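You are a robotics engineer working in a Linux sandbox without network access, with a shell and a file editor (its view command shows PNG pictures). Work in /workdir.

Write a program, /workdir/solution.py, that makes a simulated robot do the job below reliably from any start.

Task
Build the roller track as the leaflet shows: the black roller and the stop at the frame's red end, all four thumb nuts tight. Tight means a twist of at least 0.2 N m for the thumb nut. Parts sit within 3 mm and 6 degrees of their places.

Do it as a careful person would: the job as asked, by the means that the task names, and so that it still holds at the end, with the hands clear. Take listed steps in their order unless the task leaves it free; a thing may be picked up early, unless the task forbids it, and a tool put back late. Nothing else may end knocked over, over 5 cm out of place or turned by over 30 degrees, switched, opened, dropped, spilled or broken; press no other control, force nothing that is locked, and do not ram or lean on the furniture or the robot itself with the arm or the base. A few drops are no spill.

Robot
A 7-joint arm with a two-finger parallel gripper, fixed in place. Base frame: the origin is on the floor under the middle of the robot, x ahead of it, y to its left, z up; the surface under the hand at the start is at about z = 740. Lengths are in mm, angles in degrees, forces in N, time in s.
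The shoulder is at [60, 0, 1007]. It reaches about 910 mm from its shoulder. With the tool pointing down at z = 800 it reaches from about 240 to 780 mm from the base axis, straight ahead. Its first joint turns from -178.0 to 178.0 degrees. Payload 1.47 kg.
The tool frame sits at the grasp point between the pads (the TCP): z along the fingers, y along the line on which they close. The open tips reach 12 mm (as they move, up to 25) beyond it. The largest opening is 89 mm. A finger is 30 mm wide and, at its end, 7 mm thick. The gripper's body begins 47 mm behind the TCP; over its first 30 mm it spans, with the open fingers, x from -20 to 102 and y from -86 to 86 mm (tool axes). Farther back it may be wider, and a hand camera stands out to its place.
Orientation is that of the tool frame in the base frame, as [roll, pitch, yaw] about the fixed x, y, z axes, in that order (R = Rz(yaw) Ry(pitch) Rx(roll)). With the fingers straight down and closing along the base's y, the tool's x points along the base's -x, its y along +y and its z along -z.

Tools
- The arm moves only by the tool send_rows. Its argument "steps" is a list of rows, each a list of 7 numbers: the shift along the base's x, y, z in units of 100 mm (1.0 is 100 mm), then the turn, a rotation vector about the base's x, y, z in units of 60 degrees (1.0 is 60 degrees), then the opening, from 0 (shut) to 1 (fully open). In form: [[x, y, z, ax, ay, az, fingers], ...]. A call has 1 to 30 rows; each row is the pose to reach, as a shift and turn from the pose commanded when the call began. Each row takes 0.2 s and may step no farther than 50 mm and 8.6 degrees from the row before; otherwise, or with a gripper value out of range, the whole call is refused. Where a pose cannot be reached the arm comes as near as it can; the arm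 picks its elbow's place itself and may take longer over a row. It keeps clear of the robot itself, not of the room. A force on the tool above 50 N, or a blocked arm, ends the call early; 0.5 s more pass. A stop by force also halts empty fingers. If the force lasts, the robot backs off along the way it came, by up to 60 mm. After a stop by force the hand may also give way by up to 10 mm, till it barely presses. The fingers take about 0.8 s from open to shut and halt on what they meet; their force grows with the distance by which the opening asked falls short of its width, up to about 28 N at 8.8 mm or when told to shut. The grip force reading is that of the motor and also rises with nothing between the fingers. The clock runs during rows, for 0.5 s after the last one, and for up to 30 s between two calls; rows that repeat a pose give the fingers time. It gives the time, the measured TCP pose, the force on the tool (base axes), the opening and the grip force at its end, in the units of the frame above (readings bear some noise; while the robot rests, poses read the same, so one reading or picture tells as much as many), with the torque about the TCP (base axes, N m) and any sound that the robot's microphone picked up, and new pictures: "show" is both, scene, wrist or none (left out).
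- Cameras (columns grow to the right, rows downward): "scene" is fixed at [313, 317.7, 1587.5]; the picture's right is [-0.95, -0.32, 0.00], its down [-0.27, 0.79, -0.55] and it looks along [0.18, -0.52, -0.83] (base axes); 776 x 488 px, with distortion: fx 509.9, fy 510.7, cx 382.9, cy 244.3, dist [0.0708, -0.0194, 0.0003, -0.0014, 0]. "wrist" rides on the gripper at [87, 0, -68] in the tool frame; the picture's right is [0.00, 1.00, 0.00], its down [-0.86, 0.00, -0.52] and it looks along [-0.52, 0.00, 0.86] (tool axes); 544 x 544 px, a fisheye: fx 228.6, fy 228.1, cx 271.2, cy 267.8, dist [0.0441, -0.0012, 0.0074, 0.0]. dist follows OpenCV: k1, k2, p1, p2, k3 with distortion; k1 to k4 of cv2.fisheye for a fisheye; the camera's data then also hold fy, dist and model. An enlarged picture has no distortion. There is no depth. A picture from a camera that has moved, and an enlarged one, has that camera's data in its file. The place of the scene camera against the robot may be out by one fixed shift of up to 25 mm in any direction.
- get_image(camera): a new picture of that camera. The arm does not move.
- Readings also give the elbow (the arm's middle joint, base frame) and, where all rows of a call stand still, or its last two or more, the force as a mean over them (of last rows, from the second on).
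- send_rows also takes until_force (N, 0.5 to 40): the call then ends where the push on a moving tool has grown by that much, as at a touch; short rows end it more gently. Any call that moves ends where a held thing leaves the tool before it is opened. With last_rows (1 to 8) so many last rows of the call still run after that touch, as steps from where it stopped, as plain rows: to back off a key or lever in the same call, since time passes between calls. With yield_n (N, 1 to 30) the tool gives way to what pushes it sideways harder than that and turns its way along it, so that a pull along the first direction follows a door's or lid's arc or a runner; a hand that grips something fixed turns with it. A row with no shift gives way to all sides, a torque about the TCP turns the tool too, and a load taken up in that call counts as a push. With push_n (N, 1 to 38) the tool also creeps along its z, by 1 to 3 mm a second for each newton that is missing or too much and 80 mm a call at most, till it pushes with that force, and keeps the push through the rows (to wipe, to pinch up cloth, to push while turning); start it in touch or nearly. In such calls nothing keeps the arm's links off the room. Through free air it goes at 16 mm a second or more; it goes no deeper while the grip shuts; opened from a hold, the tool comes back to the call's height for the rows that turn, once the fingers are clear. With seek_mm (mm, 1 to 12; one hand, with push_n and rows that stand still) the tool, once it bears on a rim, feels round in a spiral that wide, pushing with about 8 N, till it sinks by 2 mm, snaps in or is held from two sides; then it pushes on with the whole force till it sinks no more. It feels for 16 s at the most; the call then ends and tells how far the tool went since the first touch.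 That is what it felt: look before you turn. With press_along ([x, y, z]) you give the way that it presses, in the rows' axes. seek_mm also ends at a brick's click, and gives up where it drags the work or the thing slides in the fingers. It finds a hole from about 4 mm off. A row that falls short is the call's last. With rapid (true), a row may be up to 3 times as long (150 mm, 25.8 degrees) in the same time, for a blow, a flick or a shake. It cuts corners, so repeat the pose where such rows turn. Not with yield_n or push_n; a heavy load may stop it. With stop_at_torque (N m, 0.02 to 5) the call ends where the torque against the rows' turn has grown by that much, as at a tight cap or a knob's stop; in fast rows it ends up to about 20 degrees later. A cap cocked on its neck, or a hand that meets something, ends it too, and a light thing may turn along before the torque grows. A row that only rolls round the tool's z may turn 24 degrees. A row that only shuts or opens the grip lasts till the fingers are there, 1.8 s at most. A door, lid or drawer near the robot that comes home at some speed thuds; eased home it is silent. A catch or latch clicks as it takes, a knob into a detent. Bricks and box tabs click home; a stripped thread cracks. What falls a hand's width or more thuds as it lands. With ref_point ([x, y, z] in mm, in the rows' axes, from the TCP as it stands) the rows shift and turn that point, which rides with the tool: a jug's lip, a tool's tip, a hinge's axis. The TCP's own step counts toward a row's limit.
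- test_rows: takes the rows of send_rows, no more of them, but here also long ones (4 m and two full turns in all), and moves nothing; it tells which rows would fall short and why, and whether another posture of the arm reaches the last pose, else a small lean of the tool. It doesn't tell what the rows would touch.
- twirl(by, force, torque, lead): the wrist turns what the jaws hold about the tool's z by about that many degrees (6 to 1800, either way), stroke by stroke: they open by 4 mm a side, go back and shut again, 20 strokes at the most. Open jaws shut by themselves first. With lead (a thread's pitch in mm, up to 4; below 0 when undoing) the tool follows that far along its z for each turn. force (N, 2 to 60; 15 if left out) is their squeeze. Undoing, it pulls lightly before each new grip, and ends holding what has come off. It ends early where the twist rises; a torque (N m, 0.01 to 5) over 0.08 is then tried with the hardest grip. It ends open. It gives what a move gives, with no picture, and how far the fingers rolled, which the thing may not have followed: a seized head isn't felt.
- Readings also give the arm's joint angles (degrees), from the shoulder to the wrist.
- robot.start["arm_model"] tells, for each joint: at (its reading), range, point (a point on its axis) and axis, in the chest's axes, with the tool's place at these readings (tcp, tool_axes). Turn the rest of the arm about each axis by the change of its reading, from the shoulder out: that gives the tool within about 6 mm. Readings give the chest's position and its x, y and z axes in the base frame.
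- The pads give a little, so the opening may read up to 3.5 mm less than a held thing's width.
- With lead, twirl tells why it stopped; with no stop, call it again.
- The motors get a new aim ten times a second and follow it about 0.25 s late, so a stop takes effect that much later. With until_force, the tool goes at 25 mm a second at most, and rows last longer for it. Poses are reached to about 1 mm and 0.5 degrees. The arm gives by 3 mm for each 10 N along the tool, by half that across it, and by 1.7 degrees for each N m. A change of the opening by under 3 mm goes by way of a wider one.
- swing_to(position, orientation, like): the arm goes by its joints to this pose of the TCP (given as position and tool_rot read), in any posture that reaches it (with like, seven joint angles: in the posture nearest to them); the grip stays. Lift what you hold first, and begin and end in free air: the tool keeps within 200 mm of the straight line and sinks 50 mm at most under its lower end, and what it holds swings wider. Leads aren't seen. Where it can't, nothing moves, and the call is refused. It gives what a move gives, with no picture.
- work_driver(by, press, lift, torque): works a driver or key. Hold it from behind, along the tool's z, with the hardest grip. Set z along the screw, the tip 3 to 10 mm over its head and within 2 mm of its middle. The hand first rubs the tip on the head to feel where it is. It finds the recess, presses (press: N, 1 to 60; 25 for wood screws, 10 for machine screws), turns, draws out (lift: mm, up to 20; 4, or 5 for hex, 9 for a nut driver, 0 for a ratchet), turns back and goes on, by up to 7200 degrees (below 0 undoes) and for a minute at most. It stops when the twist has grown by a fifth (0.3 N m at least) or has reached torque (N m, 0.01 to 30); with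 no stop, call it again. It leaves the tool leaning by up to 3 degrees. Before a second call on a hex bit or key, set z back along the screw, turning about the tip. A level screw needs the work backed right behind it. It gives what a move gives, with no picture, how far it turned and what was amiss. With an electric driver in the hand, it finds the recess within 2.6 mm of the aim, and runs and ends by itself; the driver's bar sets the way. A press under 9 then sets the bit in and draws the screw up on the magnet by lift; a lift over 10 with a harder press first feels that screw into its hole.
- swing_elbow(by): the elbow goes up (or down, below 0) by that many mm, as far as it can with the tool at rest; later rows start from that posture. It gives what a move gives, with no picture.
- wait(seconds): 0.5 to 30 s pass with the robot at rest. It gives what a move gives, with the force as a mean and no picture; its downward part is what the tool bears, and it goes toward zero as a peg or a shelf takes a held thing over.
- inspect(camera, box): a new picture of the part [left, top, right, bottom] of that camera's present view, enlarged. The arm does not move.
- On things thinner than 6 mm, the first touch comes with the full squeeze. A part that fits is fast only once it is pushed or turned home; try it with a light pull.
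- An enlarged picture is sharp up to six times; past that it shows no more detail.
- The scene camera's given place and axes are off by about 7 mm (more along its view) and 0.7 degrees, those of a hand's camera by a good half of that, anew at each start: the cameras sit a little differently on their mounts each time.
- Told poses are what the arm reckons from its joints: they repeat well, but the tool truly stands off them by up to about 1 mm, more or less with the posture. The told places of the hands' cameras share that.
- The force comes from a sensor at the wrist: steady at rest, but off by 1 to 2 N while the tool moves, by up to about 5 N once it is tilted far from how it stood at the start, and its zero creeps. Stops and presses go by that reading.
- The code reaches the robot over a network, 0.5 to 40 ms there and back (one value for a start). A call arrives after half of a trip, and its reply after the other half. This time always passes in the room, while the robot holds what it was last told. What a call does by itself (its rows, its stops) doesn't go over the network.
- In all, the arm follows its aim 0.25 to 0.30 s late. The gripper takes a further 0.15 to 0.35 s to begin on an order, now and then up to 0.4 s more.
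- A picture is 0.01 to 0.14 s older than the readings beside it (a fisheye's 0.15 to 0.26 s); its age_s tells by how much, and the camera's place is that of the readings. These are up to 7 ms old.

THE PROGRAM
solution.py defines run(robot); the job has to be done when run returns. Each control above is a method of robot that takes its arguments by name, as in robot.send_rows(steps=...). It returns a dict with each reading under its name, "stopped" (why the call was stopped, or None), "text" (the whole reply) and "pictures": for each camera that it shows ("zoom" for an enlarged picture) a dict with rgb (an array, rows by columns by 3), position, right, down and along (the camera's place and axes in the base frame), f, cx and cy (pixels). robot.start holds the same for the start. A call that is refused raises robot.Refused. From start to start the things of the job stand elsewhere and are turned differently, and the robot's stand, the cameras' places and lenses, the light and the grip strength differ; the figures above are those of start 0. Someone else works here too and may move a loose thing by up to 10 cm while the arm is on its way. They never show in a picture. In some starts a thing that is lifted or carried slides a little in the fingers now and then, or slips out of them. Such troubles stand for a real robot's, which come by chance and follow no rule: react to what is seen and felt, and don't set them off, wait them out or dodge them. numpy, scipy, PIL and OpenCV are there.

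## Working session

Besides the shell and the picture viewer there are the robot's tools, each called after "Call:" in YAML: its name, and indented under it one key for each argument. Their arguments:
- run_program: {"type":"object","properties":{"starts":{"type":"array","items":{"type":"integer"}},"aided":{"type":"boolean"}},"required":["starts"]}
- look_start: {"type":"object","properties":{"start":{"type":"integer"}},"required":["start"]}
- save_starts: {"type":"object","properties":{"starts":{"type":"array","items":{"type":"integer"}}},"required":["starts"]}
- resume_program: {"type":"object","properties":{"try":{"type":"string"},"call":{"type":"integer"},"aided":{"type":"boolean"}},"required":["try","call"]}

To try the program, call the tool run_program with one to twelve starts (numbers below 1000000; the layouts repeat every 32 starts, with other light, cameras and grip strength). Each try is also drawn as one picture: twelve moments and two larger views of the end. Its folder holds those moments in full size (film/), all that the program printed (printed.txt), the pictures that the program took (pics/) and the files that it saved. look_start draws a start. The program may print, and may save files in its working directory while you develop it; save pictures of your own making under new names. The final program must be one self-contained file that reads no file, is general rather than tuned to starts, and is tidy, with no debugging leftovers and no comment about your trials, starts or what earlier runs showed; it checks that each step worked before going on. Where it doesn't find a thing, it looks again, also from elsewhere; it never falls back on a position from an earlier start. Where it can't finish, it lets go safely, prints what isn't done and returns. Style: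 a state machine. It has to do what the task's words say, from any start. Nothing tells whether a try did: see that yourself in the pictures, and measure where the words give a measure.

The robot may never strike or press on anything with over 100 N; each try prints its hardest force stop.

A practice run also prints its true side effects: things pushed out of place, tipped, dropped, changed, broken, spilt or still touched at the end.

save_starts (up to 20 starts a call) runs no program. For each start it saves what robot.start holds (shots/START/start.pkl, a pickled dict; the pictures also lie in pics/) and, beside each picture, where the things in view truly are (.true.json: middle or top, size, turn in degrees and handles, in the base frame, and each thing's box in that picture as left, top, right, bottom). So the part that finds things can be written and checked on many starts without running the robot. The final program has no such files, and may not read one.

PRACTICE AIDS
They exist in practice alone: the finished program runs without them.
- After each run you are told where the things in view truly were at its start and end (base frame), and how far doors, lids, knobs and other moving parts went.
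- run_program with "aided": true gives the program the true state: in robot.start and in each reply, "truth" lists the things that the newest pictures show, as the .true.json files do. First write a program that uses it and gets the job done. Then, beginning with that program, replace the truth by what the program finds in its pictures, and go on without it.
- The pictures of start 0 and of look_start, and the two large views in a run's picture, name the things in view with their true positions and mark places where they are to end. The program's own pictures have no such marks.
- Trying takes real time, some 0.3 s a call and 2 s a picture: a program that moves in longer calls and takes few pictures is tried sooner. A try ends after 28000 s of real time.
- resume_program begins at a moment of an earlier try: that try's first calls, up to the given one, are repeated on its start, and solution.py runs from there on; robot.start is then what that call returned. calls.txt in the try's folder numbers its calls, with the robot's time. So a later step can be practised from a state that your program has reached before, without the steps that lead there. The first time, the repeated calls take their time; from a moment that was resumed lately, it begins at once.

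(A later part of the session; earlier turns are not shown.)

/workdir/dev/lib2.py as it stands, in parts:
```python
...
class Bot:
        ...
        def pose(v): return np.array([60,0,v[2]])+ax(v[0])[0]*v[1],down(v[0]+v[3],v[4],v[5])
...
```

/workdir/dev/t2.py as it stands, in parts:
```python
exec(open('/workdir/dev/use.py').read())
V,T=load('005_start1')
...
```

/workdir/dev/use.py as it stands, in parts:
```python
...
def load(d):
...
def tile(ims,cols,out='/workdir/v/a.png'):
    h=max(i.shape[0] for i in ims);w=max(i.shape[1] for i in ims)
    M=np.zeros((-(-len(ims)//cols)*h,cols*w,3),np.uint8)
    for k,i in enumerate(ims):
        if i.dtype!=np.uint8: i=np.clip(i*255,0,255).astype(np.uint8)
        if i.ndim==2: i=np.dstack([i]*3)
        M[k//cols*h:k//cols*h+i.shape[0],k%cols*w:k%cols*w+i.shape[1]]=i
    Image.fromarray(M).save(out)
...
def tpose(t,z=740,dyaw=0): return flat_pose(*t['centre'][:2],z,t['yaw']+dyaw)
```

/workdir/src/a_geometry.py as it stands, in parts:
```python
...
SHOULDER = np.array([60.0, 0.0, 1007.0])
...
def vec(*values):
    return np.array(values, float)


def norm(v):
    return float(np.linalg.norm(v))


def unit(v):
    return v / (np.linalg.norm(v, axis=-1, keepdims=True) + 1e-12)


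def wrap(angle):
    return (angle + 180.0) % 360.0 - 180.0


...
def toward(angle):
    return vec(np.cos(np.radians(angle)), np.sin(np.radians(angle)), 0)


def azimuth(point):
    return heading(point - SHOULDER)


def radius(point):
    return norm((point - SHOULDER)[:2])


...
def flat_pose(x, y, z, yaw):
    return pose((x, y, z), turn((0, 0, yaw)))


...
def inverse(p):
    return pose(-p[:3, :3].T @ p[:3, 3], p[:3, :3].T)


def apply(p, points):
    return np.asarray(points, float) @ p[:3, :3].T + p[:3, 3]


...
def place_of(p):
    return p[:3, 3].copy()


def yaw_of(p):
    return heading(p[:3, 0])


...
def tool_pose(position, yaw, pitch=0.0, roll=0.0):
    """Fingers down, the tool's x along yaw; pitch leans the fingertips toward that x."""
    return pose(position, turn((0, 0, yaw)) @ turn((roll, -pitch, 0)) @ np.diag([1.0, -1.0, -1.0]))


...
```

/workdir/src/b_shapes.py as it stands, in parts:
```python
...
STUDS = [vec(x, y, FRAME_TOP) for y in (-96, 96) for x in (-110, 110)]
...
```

View /workdir/v/a.png

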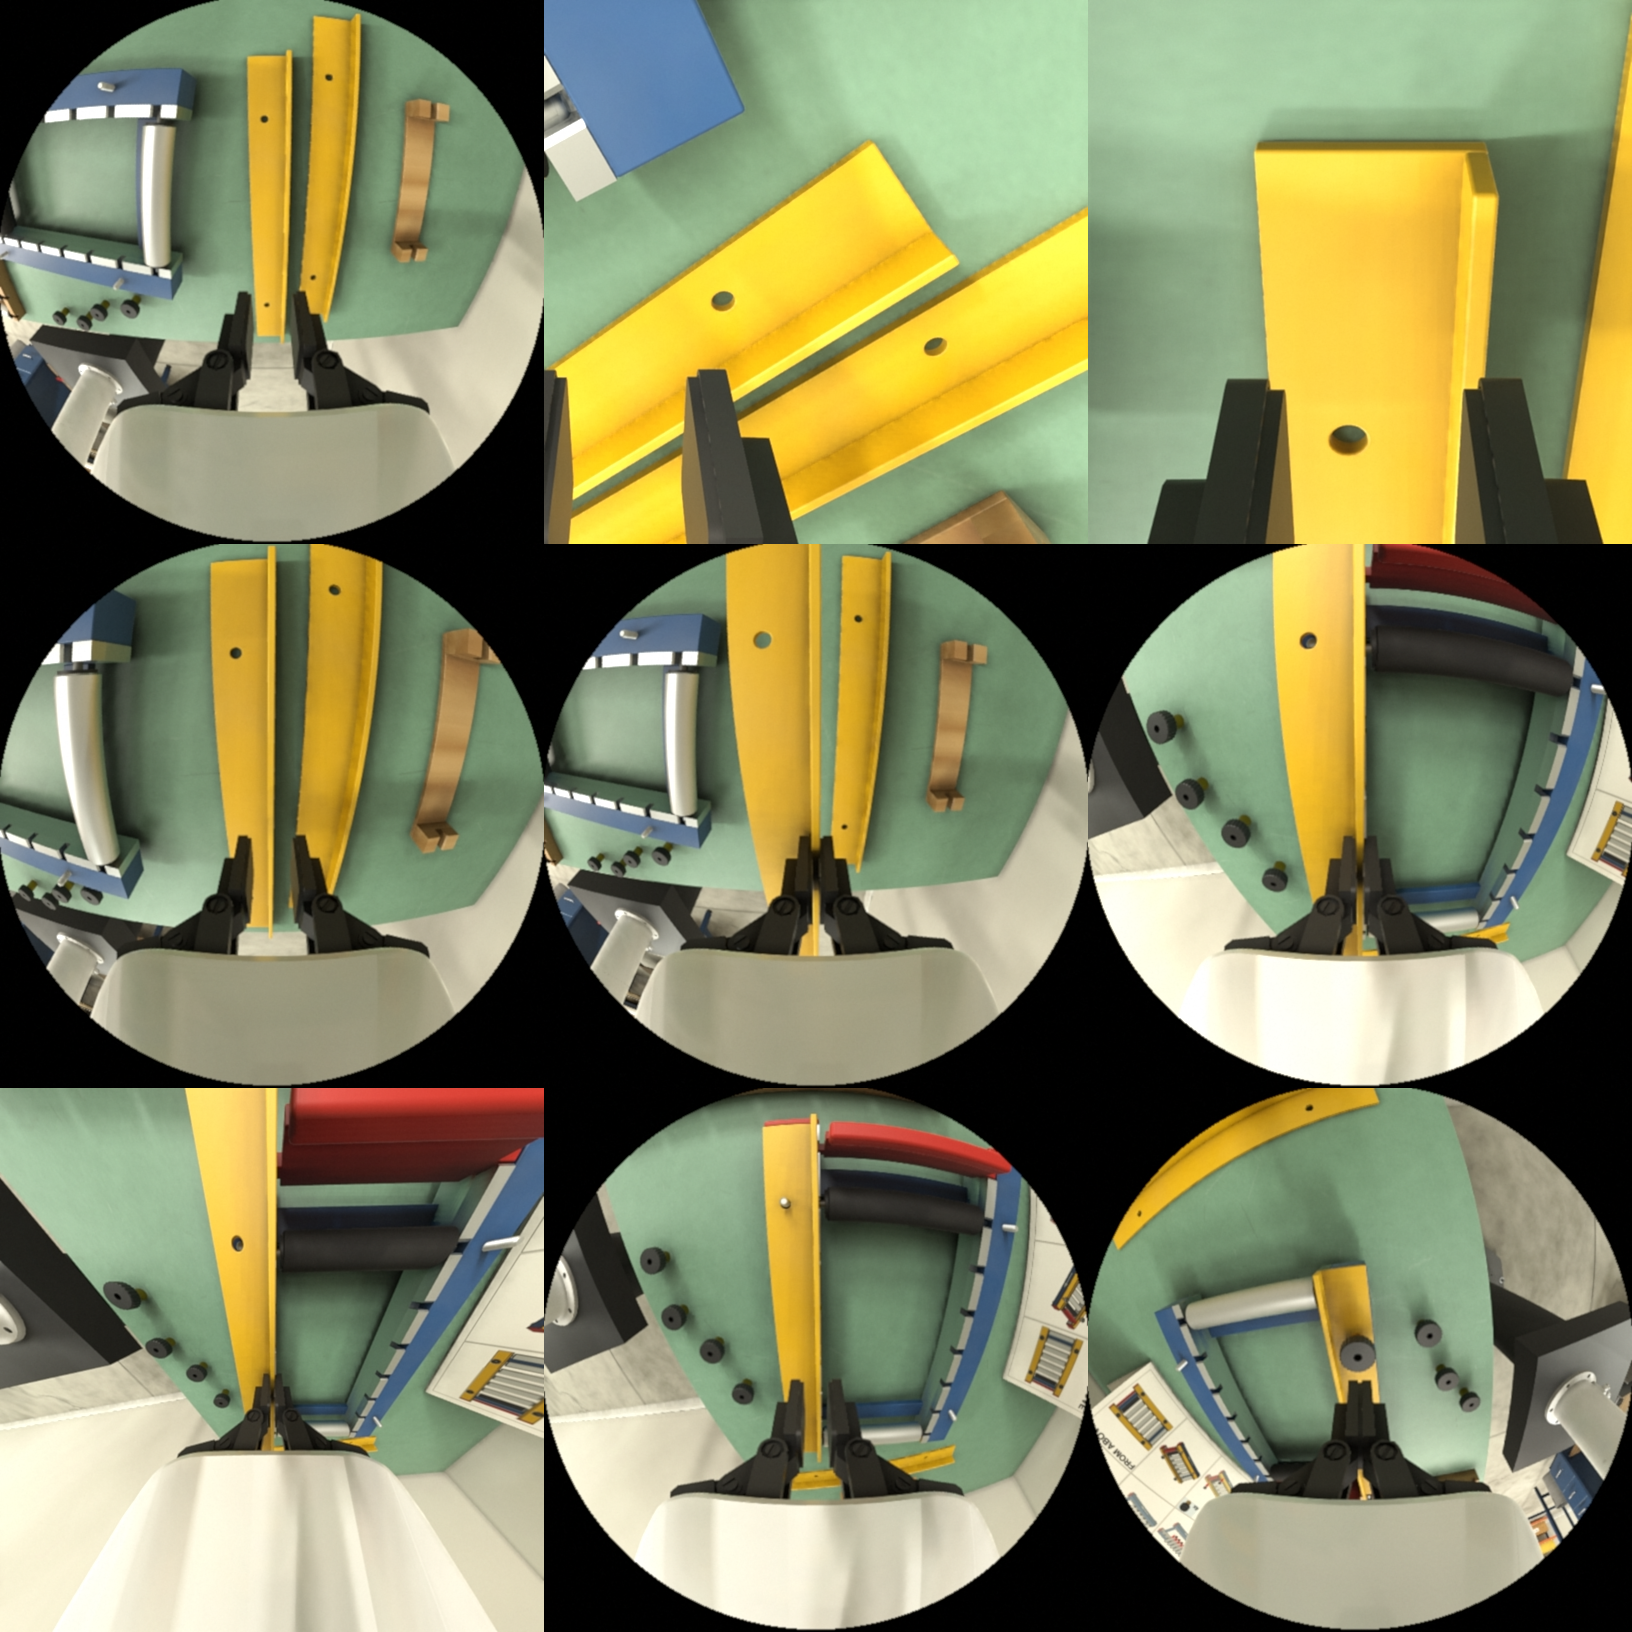

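View /workdir/v/b.png

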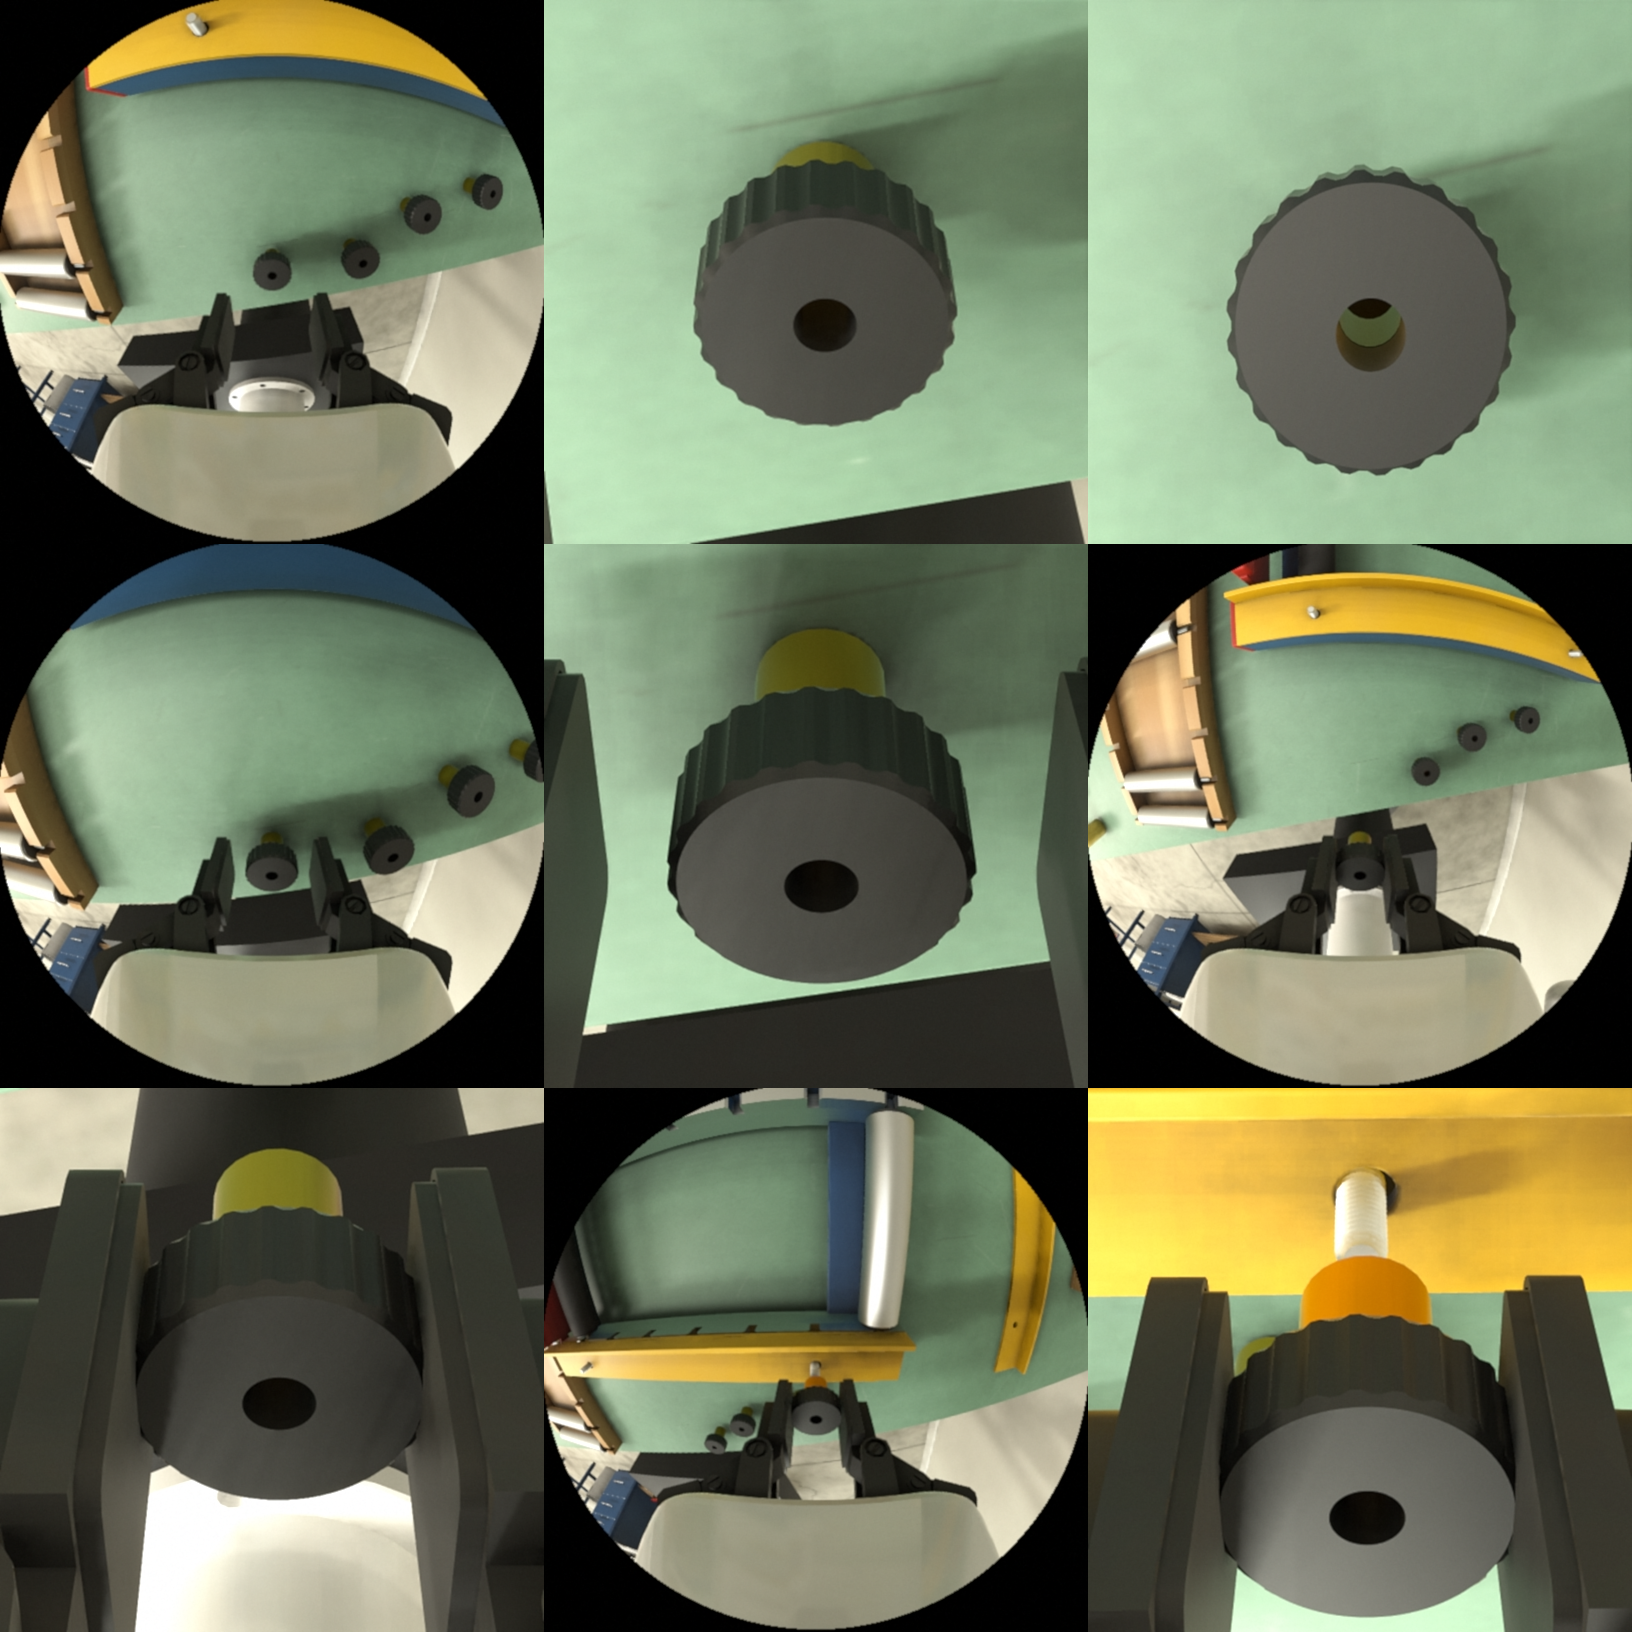

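```bash
cd /workdir; cat dev/truth.py; cat > /tmp/a.py <<'E'
exec(open('/workdir/dev/use.py').read())
import json
def truth(n):
    T={}
    for f in sorted(glob.glob(f'/workdir/shots/{n}/pics/*.true.json')):
        d=json.load(open(f)); d=d if isinstance(d,list) else d.get('things',d)
        for t in d:
            L=T.setdefault(t['name'],[])
            if not any(np.linalg.norm(np.subtract(t['centre'],u['centre']))<3 for u in L): L.append(t)
    return T
T=truth(23)
for k,v in T.items(): print(k,len(v),v[0])
for n in range(32):
    T=truth(n); print(n,{k:len(v) for k,v in T.items()})
E
python3 /tmp/a.py | cut -c1-330
```

```text
import json
def truth(s):
    T={}
    for c in ['scene','wrist']:
        for x in json.load(open(f'/workdir/shots/{s}/pics/000_{c}.true.json'))['things']: T[(x['name'],tuple(x['centre']))]=x
    D={}
    for k,x in T.items(): D.setdefault(k[0],[]).append(x)
    return D
track frame 1 {'name': 'track frame', 'centre': [702.0, 205.0, 773.0], 'size': [350.0, 222.0, 66.0], 'yaw': -47.0, 'tilt': 0, 'foot_top_z': [740.0, 806.0], 'box': [351, 167, 517, 329]}
steel roller 6 {'name': 'steel roller', 'centre': [242.0, 326.0, 763.0], 'size': [28.0, 159.0, 28.0], 'yaw': 28.0, 'tilt': 15, 'foot_top_z': [746.0, 780.0], 'box': [250, 144, 268, 191]}
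brake roller 1 {'name': 'brake roller', 'centre': [335.0, 376.0, 763.0], 'size': [28.0, 159.0, 28.0], 'yaw': 28.0, 'tilt': 15, 'foot_top_z': [746.0, 780.0], 'box': [291, 137, 310, 184]}
end stop 1 {'name': 'end stop', 'centre': [877.0, -153.0, 774.0], 'size': [12.0, 159.0, 54.0], 'yaw': -32.0, 'tilt': 0, 'foot_top_z': [747.0, 801.0], 'box': [458, 390, 517, 458]}
guide rail 2 {'name': 'guide rail', 'centre': [824.0, 17.0, 750.0], 'size': [344.0, 38.0, 20.0], 'yaw': 46.0, 'tilt': 0, 'foot_top_z': [740.0, 760.0], 'box': [396, 287, 540, 388]}
thumb nut 4 {'name': 'thumb nut', 'centre': [440.0, 205.0, 755.0], 'size': [27.0, 27.0, 30.0], 'yaw': -19.0, 'tilt': 0, 'foot_top_z': [740.0, 770.0], 'box': [314, 214, 326, 228]}
roller rack 1 {'name': 'roller rack', 'centre': [382.0, 400.0, 755.0], 'size': [344.0, 174.0, 30.0], 'yaw': 28.0, 'tilt': 0, 'foot_top_z': [740.0, 770.0], 'box': [249, 119, 393, 200]}
0 {'track frame': 1, 'steel roller': 6, 'brake roller': 1, 'end stop': 1, 'guide rail': 2, 'thumb nut': 4, 'roller track leaflet': 1}
1 {'track frame': 1, 'steel roller': 6, 'brake roller': 1, 'end stop': 1, 'guide rail': 2, 'thumb nut': 4, 'roller track leaflet': 1}
2 {'track frame': 1, 'steel roller': 6, 'brake roller': 1, 'end stop': 1, 'guide rail': 2, 'thumb nut': 4, 'roller rack': 1}
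3 {'track frame': 1, 'steel roller': 6, 'brake roller': 1, 'end stop': 1, 'guide rail': 2, 'thumb nut': 4, 'roller rack': 1}
4 {'track frame': 1, 'steel roller': 6, 'brake roller': 1, 'end stop': 1, 'guide rail': 2, 'thumb nut': 4}
5 {'track frame': 1, 'steel roller': 6, 'brake roller': 1, 'end stop': 1, 'guide rail': 2, 'thumb nut': 4}
6 {'track frame': 1, 'steel roller': 6, 'brake roller': 1, 'end stop': 1, 'guide rail': 2, 'thumb nut': 4}
7 {'track frame': 1, 'steel roller': 6, 'brake roller': 1, 'end stop': 1, 'guide rail': 2, 'thumb nut': 4, 'stop holder': 1}
8 {'track frame': 1, 'steel roller': 6, 'brake roller': 1, 'end stop': 1, 'guide rail': 2, 'thumb nut': 4, 'roller track leaflet': 1}
9 {'track frame': 1, 'steel roller': 6, 'brake roller': 1, 'end stop': 1, 'guide rail': 2, 'thumb nut': 4, 'roller rack': 1}
10 {'track frame': 1, 'steel roller': 6, 'brake roller': 1, 'end stop': 1, 'guide rail': 2, 'thumb nut': 4, 'roller rack': 1}
11 {'track frame': 1, 'steel roller': 6, 'brake roller': 1, 'end stop': 1, 'guide rail': 2, 'thumb nut': 4, 'roller rack': 1}
12 {'track frame': 1, 'steel roller': 6, 'brake roller': 1, 'end stop': 1, 'guide rail': 2, 'thumb nut': 4}
13 {'track frame': 1, 'steel roller': 6, 'brake roller': 1, 'end stop': 1, 'guide rail': 2, 'thumb nut': 4}
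14 {'track frame': 1, 'steel roller': 6, 'brake roller': 1, 'end stop': 1, 'guide rail': 2, 'thumb nut': 4, 'roller rack': 1}
15 {'track frame': 1, 'steel roller': 6, 'brake roller': 1, 'end stop': 1, 'guide rail': 2, 'thumb nut': 4, 'roller rack': 1}
16 {'track frame': 1, 'steel roller': 6, 'brake roller': 1, 'end stop': 1, 'guide rail': 2, 'thumb nut': 4, 'roller rack': 1}
17 {'track frame': 1, 'steel roller': 6, 'brake roller': 1, 'end stop': 1, 'guide rail': 2, 'thumb nut': 4}
18 {'track frame': 1, 'steel roller': 6, 'brake roller': 1, 'end stop': 1, 'guide rail': 2, 'thumb nut': 4, 'roller rack': 1}
19 {'track frame': 1, 'steel roller': 6, 'brake roller': 1, 'end stop': 1, 'guide rail': 2, 'thumb nut': 4}
20 {'track frame': 1, 'steel roller': 6, 'brake roller': 1, 'end stop': 1, 'guide rail': 2, 'thumb nut': 4}
21 {'track frame': 1, 'steel roller': 6, 'brake roller': 1, 'end stop': 1, 'guide rail': 2, 'thumb nut': 4}
22 {'track frame': 1, 'steel roller': 6, 'brake roller': 1, 'end stop': 1, 'guide rail': 2, 'thumb nut': 4, 'roller rack': 1}
23 {'track frame': 1, 'steel roller': 6, 'brake roller': 1, 'end stop': 1, 'guide rail': 2, 'thumb nut': 4, 'roller rack': 1}
24 {'track frame': 1, 'steel roller': 6, 'brake roller': 1, 'end stop': 1, 'guide rail': 2, 'thumb nut': 4, 'roller track leaflet': 1}
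25 {'track frame': 1, 'steel roller': 6, 'brake roller': 1, 'end stop': 1, 'guide rail': 2, 'thumb nut': 4, 'stop holder': 1}
26 {'track frame': 1, 'steel roller': 6, 'brake roller': 1, 'end stop': 1, 'guide rail': 2, 'thumb nut': 4, 'roller rack': 1}
27 {'track frame': 1, 'steel roller': 6, 'brake roller': 1, 'end stop': 1, 'guide rail': 2, 'thumb nut': 4}
28 {'track frame': 1, 'steel roller': 6, 'brake roller': 1, 'end stop': 1, 'guide rail': 2, 'thumb nut': 4}
29 {'track frame': 1, 'steel roller': 6, 'brake roller': 1, 'end stop': 1, 'guide rail': 2, 'thumb nut': 4}
30 {'track frame': 1, 'steel roller': 6, 'brake roller': 1, 'end stop': 1, 'guide rail': 2, 'thumb nut': 4, 'roller track leaflet': 1}
31 {'track frame': 1, 'steel roller': 6, 'brake roller': 1, 'end stop': 1, 'guide rail': 2, 'thumb nut': 4, 'roller rack': 1}
```

```bash
cd /workdir; cat > dev/layouts.py <<'E'
exec(open('/workdir/dev/use.py').read())
exec(open('/workdir/dev/truth.py').read())
def need(T):
    z=T[:3,2]; c=T[:3,3]-246.8*z-SHOULDER; a=c@z; return np.hypot(a,np.sqrt(c@c-a*a)-76)
def layout(n):
    T=truth(n); f=T['track frame'][0]
    F=flat_pose(*(vec(*f['centre'])-3*toward(f['yaw']))[:2],740,f['yaw'])
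    br=T['brake roller'][0]; rc=np.mean([r['centre'] for r in T['steel roller']+[br]],0)
    return dict(F=F,rack=flat_pose(*rc[:2],740,br['yaw']),rails=[tpose(t) for t in T['guide rail']],stop=tpose(T['end stop'][0]),nuts=[vec(*t['centre']) for t in T['thumb nut']],leaf=T.get('roller track leaflet',[None])[0])
def rectp(W,a,b): return apply(W,[[-a,-b,0],[a,-b,0],[a,b,0],[-a,b,0]])[:,:2]
E
cat > /tmp/a.py <<'E'
exec(open('/workdir/dev/layouts.py').read())
ims=[]
for n in range(32):
    L=layout(n); F=L['F']
    im=np.full((330,330,3),255,np.uint8)
    px=lambda P: np.round(np.c_[165-np.atleast_2d(P)[:,1]/5,300-np.atleast_2d(P)[:,0]/5]).astype(np.int32)
    cv2.circle(im,tuple(px([60,0])[0].tolist()),int(712/5),(200,200,200))
    cv2.circle(im,tuple(px([60,0])[0].tolist()),3,(0,0,0))
    cv2.polylines(im,[px(rectp(F,175,111))],True,(0,0,255))
    cv2.polylines(im,[px(apply(F,[[178,-111,0],[178,111,0]]))],True,(255,0,0),2)
    for s in STUDS: cv2.circle(im,tuple(px(apply(F,s))[0].tolist()),1,(0,0,255))
    cv2.polylines(im,[px(rectp(L['rack'],172,87))],True,(160,100,0))
    cv2.polylines(im,[px(rectp(L['stop'],18,87))],True,(255,0,0))
    for r in L['rails']: cv2.polylines(im,[px(rectp(r,172,19))],True,(220,180,0))
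    for p in L['nuts']: cv2.circle(im,tuple(px(p)[0].tolist()),3,(0,0,0),-1)
    if L['leaf']: cv2.polylines(im,[px(rectp(tpose(L['leaf']),L['leaf']['size'][0]/2,L['leaf']['size'][1]/2))],True,(0,150,0))
    cv2.putText(im,str(n),(5,20),0,.7,(0,0,0)); ims.append(im[60:])
    cv2.putText(ims[-1],str(n),(5,20),0,.7,(0,0,0))
    st=sorted(need(tool_pose(apply(F,s)+[0,0,60],0)) for s in STUDS)
    nl=np.array([apply(inverse(F),p) for p in L['nuts']])
    print(n,'studs',np.round(st[2:]),'slot1 %.0f slot8 %.0f'%tuple(need(tool_pose(apply(F,[x,0,z]),0)) for x,z in((-154,86),(154,116))),'rel %.0f'%wrap(yaw_of(F)-azimuth(place_of(F))),'nut gap',np.round(np.abs(nl[:,1])-111-13.5),'rad',np.round(min(radius(p) for p in L['nuts'])), L['leaf'] and (np.round(apply(inverse(F),L['leaf']['centre'])),L['leaf']['size'],round(wrap(L['leaf']['yaw']-yaw_of(F))),L['leaf']['tilt']))
tile(ims,6)
E
python3 /tmp/a.py
```

```text
0 studs [461. 551.] slot1 355 slot8 505 rel -60 nut gap [48. 26. 53. 19.] rad 262.0 (array([ 67., 327., 133.]), [420.0, 193.0, 265.0], -5, 0)
1 studs [485. 570.] slot1 379 slot8 521 rel -62 nut gap [ 76. 132. 106. 114.] rad 212.0 (array([ 26., 251., 133.]), [420.0, 193.0, 265.0], -3, 0)
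2 studs [500. 554.] slot1 401 slot8 492 rel -73 nut gap [72. 36. 66. 54.] rad 307.0 None
3 studs [570. 675.] slot1 628 slot8 467 rel 124 nut gap [75. 54. 31. 46.] rad 398.0 None
4 studs [542. 638.] slot1 435 slot8 591 rel -59 nut gap [ 67. 106.  35.  49.] rad 354.0 None
5 studs [483. 565.] slot1 377 slot8 515 rel -63 nut gap [86. 74. 60. 24.] rad 274.0 None
6 studs [598. 662.] slot1 495 slot8 601 rel -70 nut gap [ 34.  98.  72. 102.] rad 385.0 None
7 studs [508. 536.] slot1 460 slot8 420 rel 99 nut gap [117. 106.  68.  43.] rad 237.0 None
8 studs [480. 588.] slot1 372 slot8 549 rel -54 nut gap [ 85.  55. 101.  38.] rad 262.0 (array([ 75., 277., 133.]), [420.0, 193.0, 265.0], 6, 0)
9 studs [581. 634.] slot1 480 slot8 569 rel -73 nut gap [85. 28. 86. 89.] rad 343.0 None
10 studs [491. 597.] slot1 572 slot8 354 rel 139 nut gap [32. 25. 57. 78.] rad 317.0 None
11 studs [597. 680.] slot1 491 slot8 626 rel -64 nut gap [114.  71.  45. 143.] rad 332.0 None
12 studs [470. 542.] slot1 367 slot8 488 rel -66 nut gap [ 65.  67.  32. 119.] rad 255.0 None
13 studs [551. 645.] slot1 444 slot8 597 rel -60 nut gap [62. 36. 38. 94.] rad 327.0 None
14 studs [471. 561.] slot1 365 slot8 515 rel -60 nut gap [48. 37. 88. 44.] rad 290.0 None
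15 studs [569. 633.] slot1 466 slot8 573 rel -70 nut gap [118.  51. 117.  36.] rad 316.0 None
16 studs [519. 572.] slot1 419 slot8 509 rel -73 nut gap [90. 93. 34. 63.] rad 278.0 None
17 studs [597. 661.] slot1 494 slot8 600 rel -70 nut gap [111.  34.  38.  38.] rad 328.0 None
18 studs [552. 560.] slot1 463 slot8 481 rel -87 nut gap [ 37.  61. 115.  84.] rad 278.0 None
19 studs [583. 675.] slot1 476 slot8 625 rel -61 nut gap [125.  60.  55. 107.] rad 385.0 None
20 studs [569. 670.] slot1 461 slot8 625 rel -58 nut gap [ 22.  73.  62. 139.] rad 393.0 None
21 studs [599. 674.] slot1 494 slot8 617 rel -66 nut gap [95. 33. 25. 95.] rad 386.0 None
22 studs [572. 622.] slot1 472 slot8 556 rel -74 nut gap [99. 92. 57. 39.] rad 321.0 None
23 studs [657. 738.] slot1 551 slot8 682 rel -65 nut gap [67. 59. 24. 35.] rad 432.0 None
24 studs [539. 629.] slot1 433 slot8 580 rel -61 nut gap [52. 50. 82. 49.] rad 349.0 (array([ 93., 248., 133.]), [420.0, 193.0, 265.0], 6, 0)
25 studs [580. 633.] slot1 479 slot8 568 rel -73 nut gap [ 59. 102.  95.  68.] rad 325.0 None
26 studs [501. 604.] slot1 393 slot8 562 rel -56 nut gap [32. 28. 22. 68.] rad 315.0 None
27 studs [631. 677.] slot1 531 slot8 609 rel -76 nut gap [77. 69. 81. 76.] rad 402.0 None
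28 studs [588. 645.] slot1 486 slot8 582 rel -72 nut gap [39. 77. 69. 64.] rad 380.0 None
29 studs [630. 676.] slot1 530 slot8 608 rel -76 nut gap [ 67.  81. 139.  85.] rad 381.0 None
30 studs [460. 539.] slot1 356 slot8 489 rel -64 nut gap [74. 51. 62. 44.] rad 228.0 (array([ 90., 270., 133.]), [420.0, 193.0, 265.0], -3, 0)
31 studs [546. 625.] slot1 441 slot8 572 rel -65 nut gap [27. 53. 71. 57.] rad 355.0 None
```

View /workdir/v/a.png

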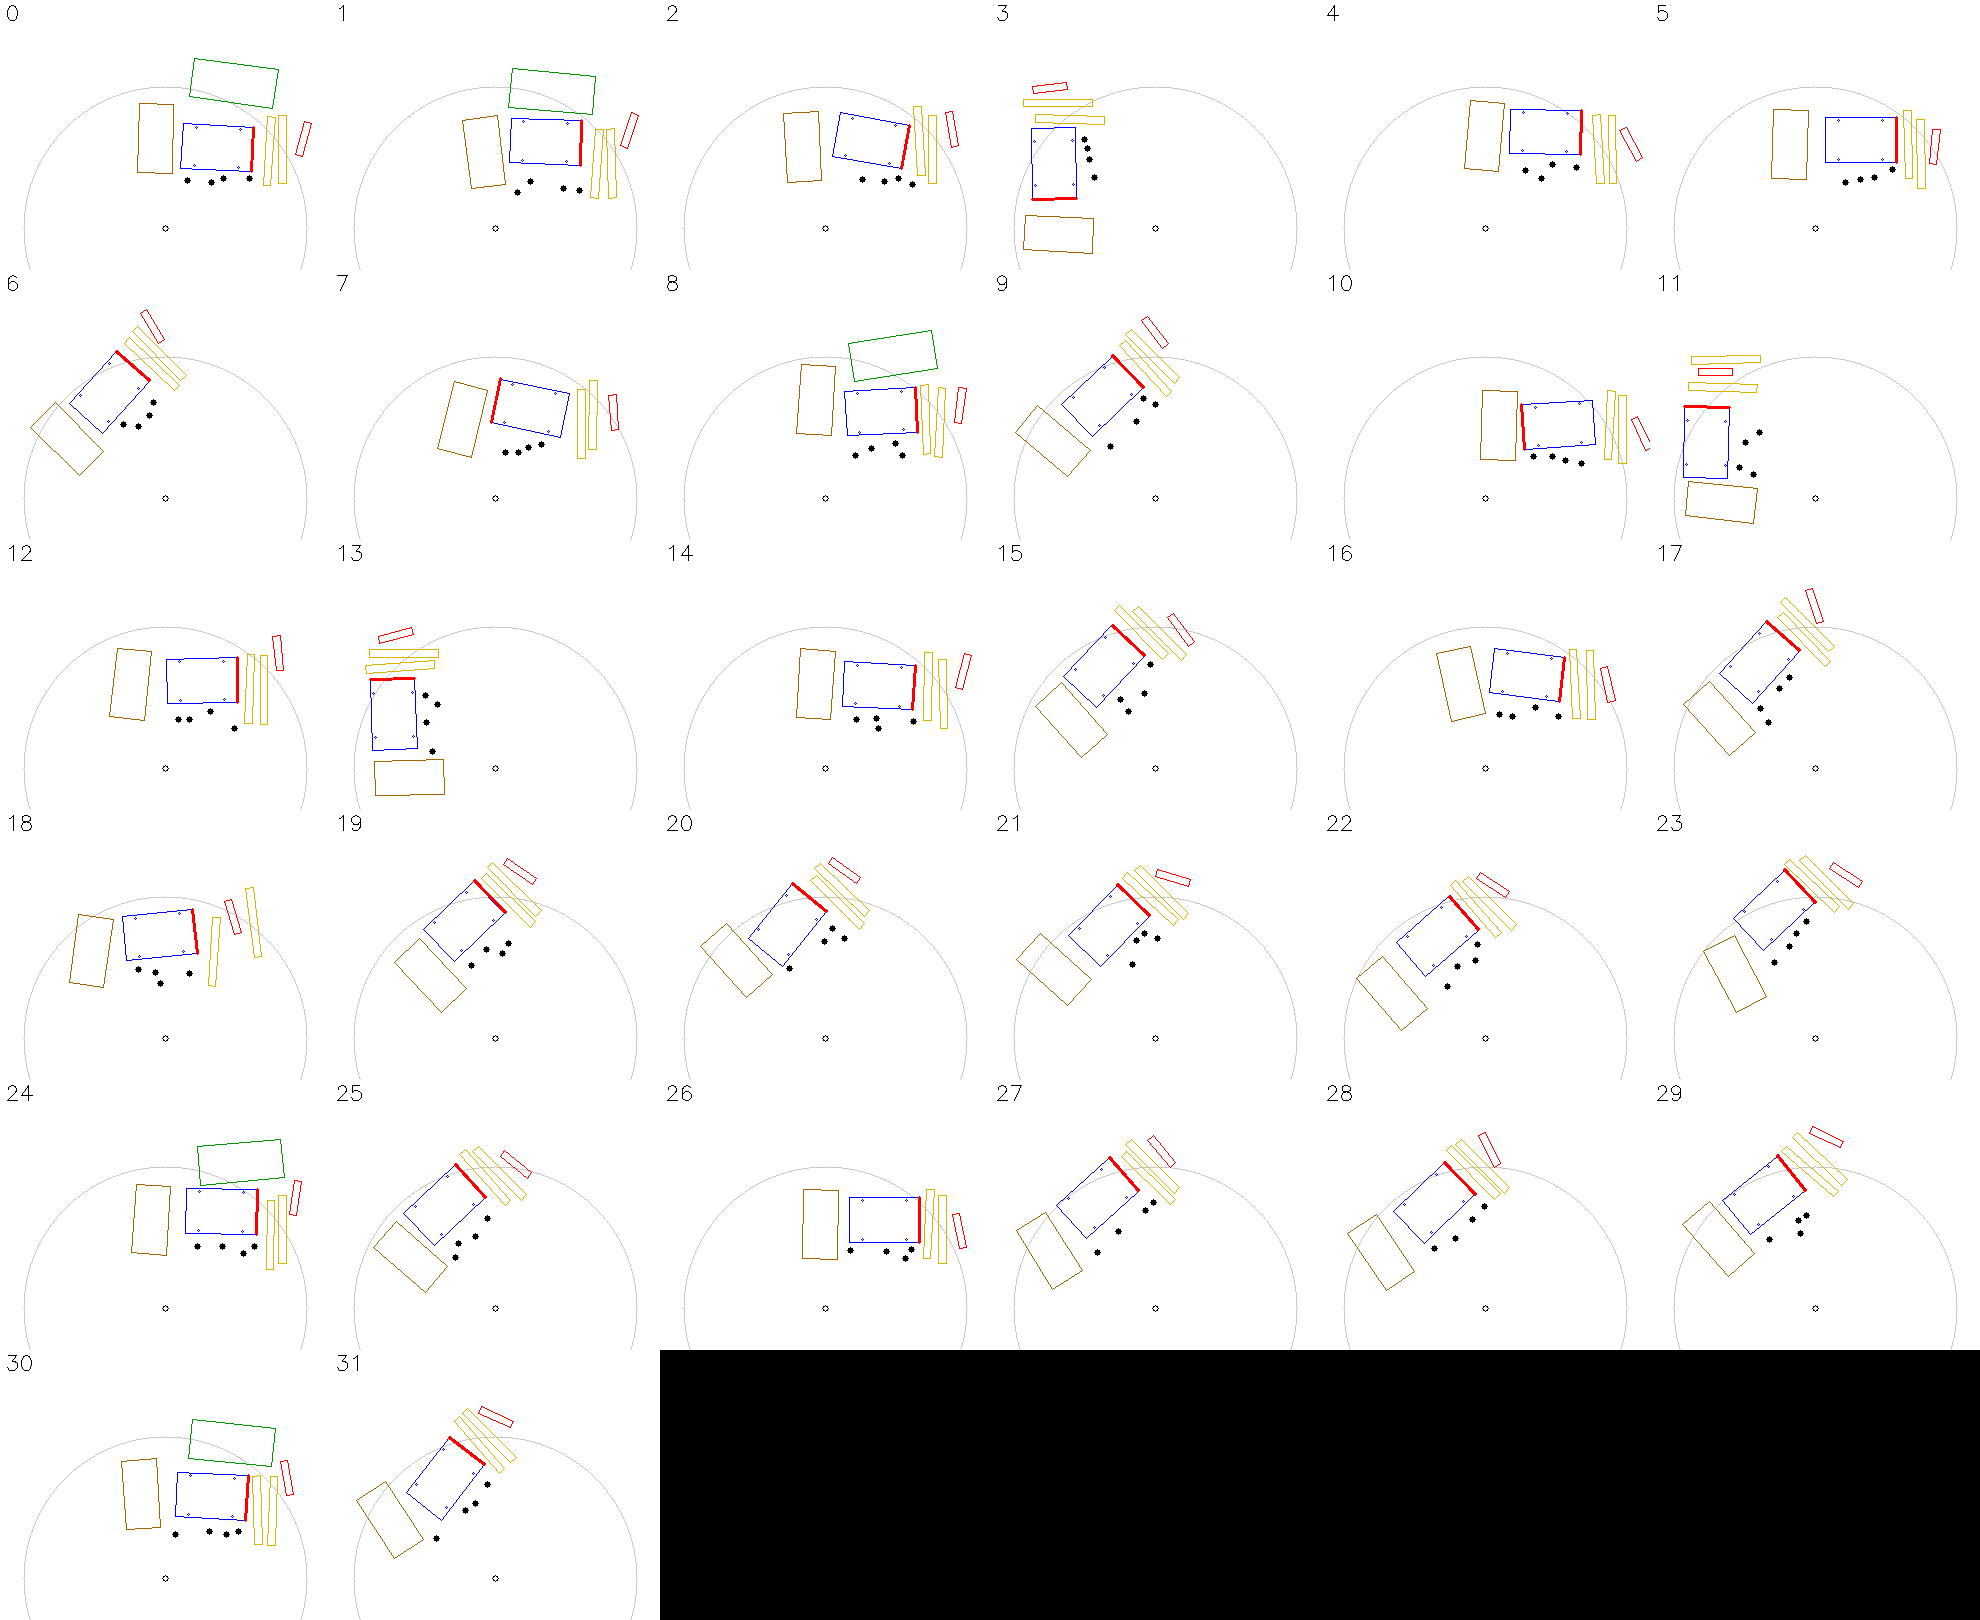

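```bash
cd /workdir; cat > /tmp/a.py <<'E'
exec(open('/workdir/dev/layouts.py').read())
for n in range(32):
    L=layout(n); F=L['F']; S=L['stop']
    best=None
    for s in (1,-1):
      for d in range(-40,41,5):
        y=yaw_of(S)+90*s+d
        for p in range(0,61,5):
          for off in (0,15,30,45,55):
            c=place_of(S)+[0,0,60]-toward(y)*off
            if need(tool_pose(c,y,p))<=642 and need(tool_pose(c+[0,0,25],y,p))<=644:
                cost=(max(0,p-15)/30)**2+(off/50)**2+(d/22)**2+(0.5 if d else 0)+(3 if abs(d)>25 else 0)+p*1e-3
                if best is None or cost<best[0]: best=(round(cost,1),'pitch',p,'off',off,'d',d)
    out=[]
    for R in L['rails']:
        b=None
        for s in (0,180):
          y=yaw_of(R)+s
          for p in range(0,61,5):
            for off in (0,10,20,30,40,60,80,100,120,140):
              c=place_of(R)+[0,0,31]-toward(y)*off+unit(place_of(R)-SHOULDER)*0
              if max(need(tool_pose(c+R[:3,1]*k,y,p)) for k in (17,-17))<=642:
                cost=(p/30)**2+(off/25)**2
                if b is None or cost<b[0]: b=(round(cost,1),p,off)
        out.append(b)
    # nuts: least pitch with a stroke of 90 degrees
    P=max((apply(F,s) for s in STUDS),key=radius); a=azimuth(P)
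    def tl(y,p): T=tool_pose(P+[0,0,35],y,p); return T@pose((8*(p>0),0,-20))
    nb=[(p,2*max([h for h in range(0,91,5) if need(tl(a+h,p))<642]+[0])) for p in (10,15,20,25,30,35,40)]
    print(n,'stop',best,'rails',out,'nut',[x for x in nb if x[1]>=90][:2] if need(tl(0,0))>640 else '')
E
python3 /tmp/a.py
```

```text
0 stop (0.8, 'pitch', 35, 'off', 30, 'd', 0) rails [(0.0, 0, 0), (0.0, 5, 0)] nut 
1 stop (0.6, 'pitch', 35, 'off', 15, 'd', 0) rails [(0.0, 0, 0), (0.0, 0, 0)] nut 
2 stop (1.5, 'pitch', 35, 'off', 15, 'd', -15) rails [(0.0, 0, 0), (0.0, 0, 0)] nut 
3 stop (4.0, 'pitch', 45, 'off', 55, 'd', -25) rails [(0.0, 0, 0), (2.9, 45, 20)] nut [(15, 110), (20, 130)]
4 stop (9.0, 'pitch', 50, 'off', 45, 'd', -40) rails [(0.0, 0, 0), (0.7, 25, 0)] nut 
5 stop (0.0, 'pitch', 5, 'off', 0, 'd', 0) rails [(0.0, 0, 0), (0.0, 0, 0)] nut 
6 stop (1.1, 'pitch', 40, 'off', 30, 'd', 0) rails [(0.0, 0, 0), (0.1, 10, 0)] nut [(10, 110), (15, 140)]
7 stop (0.0, 'pitch', 10, 'off', 0, 'd', 0) rails [(0.0, 0, 0), (0.0, 0, 0)] nut 
8 stop (0.8, 'pitch', 35, 'off', 30, 'd', 0) rails [(0.0, 0, 0), (0.0, 0, 0)] nut 
9 stop (0.8, 'pitch', 35, 'off', 30, 'd', 0) rails [(0.0, 0, 0), (0.0, 5, 0)] nut 
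10 stop (9.4, 'pitch', 50, 'off', 55, 'd', 40) rails [(0.1, 10, 0), (7.5, 40, 60)] nut 
11 stop (0.8, 'pitch', 35, 'off', 30, 'd', 0) rails [None, (0.1, 10, 0)] nut [(15, 100), (20, 120)]
12 stop (0.6, 'pitch', 35, 'off', 15, 'd', 0) rails [(0.0, 0, 0), (0.0, 0, 0)] nut 
13 stop (2.6, 'pitch', 35, 'off', 30, 'd', -25) rails [(0.0, 0, 0), (0.2, 15, 0)] nut [(10, 170), (15, 170)]
14 stop (1.1, 'pitch', 40, 'off', 30, 'd', 0) rails [(0.0, 0, 0), (0.0, 0, 0)] nut 
15 stop (0.0, 'pitch', 0, 'off', 0, 'd', 0) rails [(0.0, 0, 0), (0.0, 0, 0)] nut 
16 stop (0.0, 'pitch', 20, 'off', 0, 'd', 0) rails [(0.0, 0, 0), (0.0, 0, 0)] nut 
17 stop (0.2, 'pitch', 25, 'off', 15, 'd', 0) rails [(0.0, 0, 0), (0.0, 5, 0)] nut [(10, 120), (15, 140)]
18 stop (0.0, 'pitch', 0, 'off', 0, 'd', 0) rails [(0.1, 10, 0), (0.0, 0, 0)] nut 
19 stop (2.9, 'pitch', 40, 'off', 30, 'd', -25) rails [(0.0, 0, 0), (0.6, 20, 10)] nut [(15, 110), (20, 130)]
20 stop (2.7, 'pitch', 45, 'off', 30, 'd', -20) rails [(0.0, 0, 0), (0.4, 20, 0)] nut [(15, 120), (20, 130)]
21 stop (2.9, 'pitch', 40, 'off', 30, 'd', -25) rails [(0.0, 0, 0), (0.1, 10, 0)] nut [(15, 110), (20, 130)]
22 stop (0.2, 'pitch', 25, 'off', 15, 'd', 0) rails [(0.0, 0, 0), (0.0, 0, 0)] nut 
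23 stop (2.9, 'pitch', 40, 'off', 30, 'd', -25) rails [(0.6, 20, 10), (1.5, 35, 10)] nut [(35, 90), (40, 100)]
24 stop (1.8, 'pitch', 35, 'off', 30, 'd', -15) rails [(0.0, 0, 0), (0.0, 5, 0)] nut 
25 stop (0.0, 'pitch', 5, 'off', 0, 'd', 0) rails [(0.0, 0, 0), (0.0, 0, 0)] nut 
26 stop (1.1, 'pitch', 30, 'off', 15, 'd', -10) rails [(0.0, 0, 0), (0.0, 5, 0)] nut 
27 stop (0.1, 'pitch', 20, 'off', 15, 'd', 0) rails [(0.0, 0, 0), (0.0, 5, 0)] nut [(15, 110), (20, 120)]
28 stop (0.1, 'pitch', 20, 'off', 15, 'd', 0) rails [(0.0, 0, 0), (0.0, 5, 0)] nut [(10, 170), (15, 170)]
29 stop (4.4, 'pitch', 50, 'off', 55, 'd', -25) rails [(0.0, 0, 0), (0.4, 15, 10)] nut [(15, 110), (20, 120)]
30 stop (1.1, 'pitch', 40, 'off', 30, 'd', 0) rails [(0.0, 0, 0), (0.0, 0, 0)] nut 
31 stop (1.8, 'pitch', 40, 'off', 15, 'd', -15) rails [(0.0, 0, 0), (0.0, 5, 0)] nut 
```

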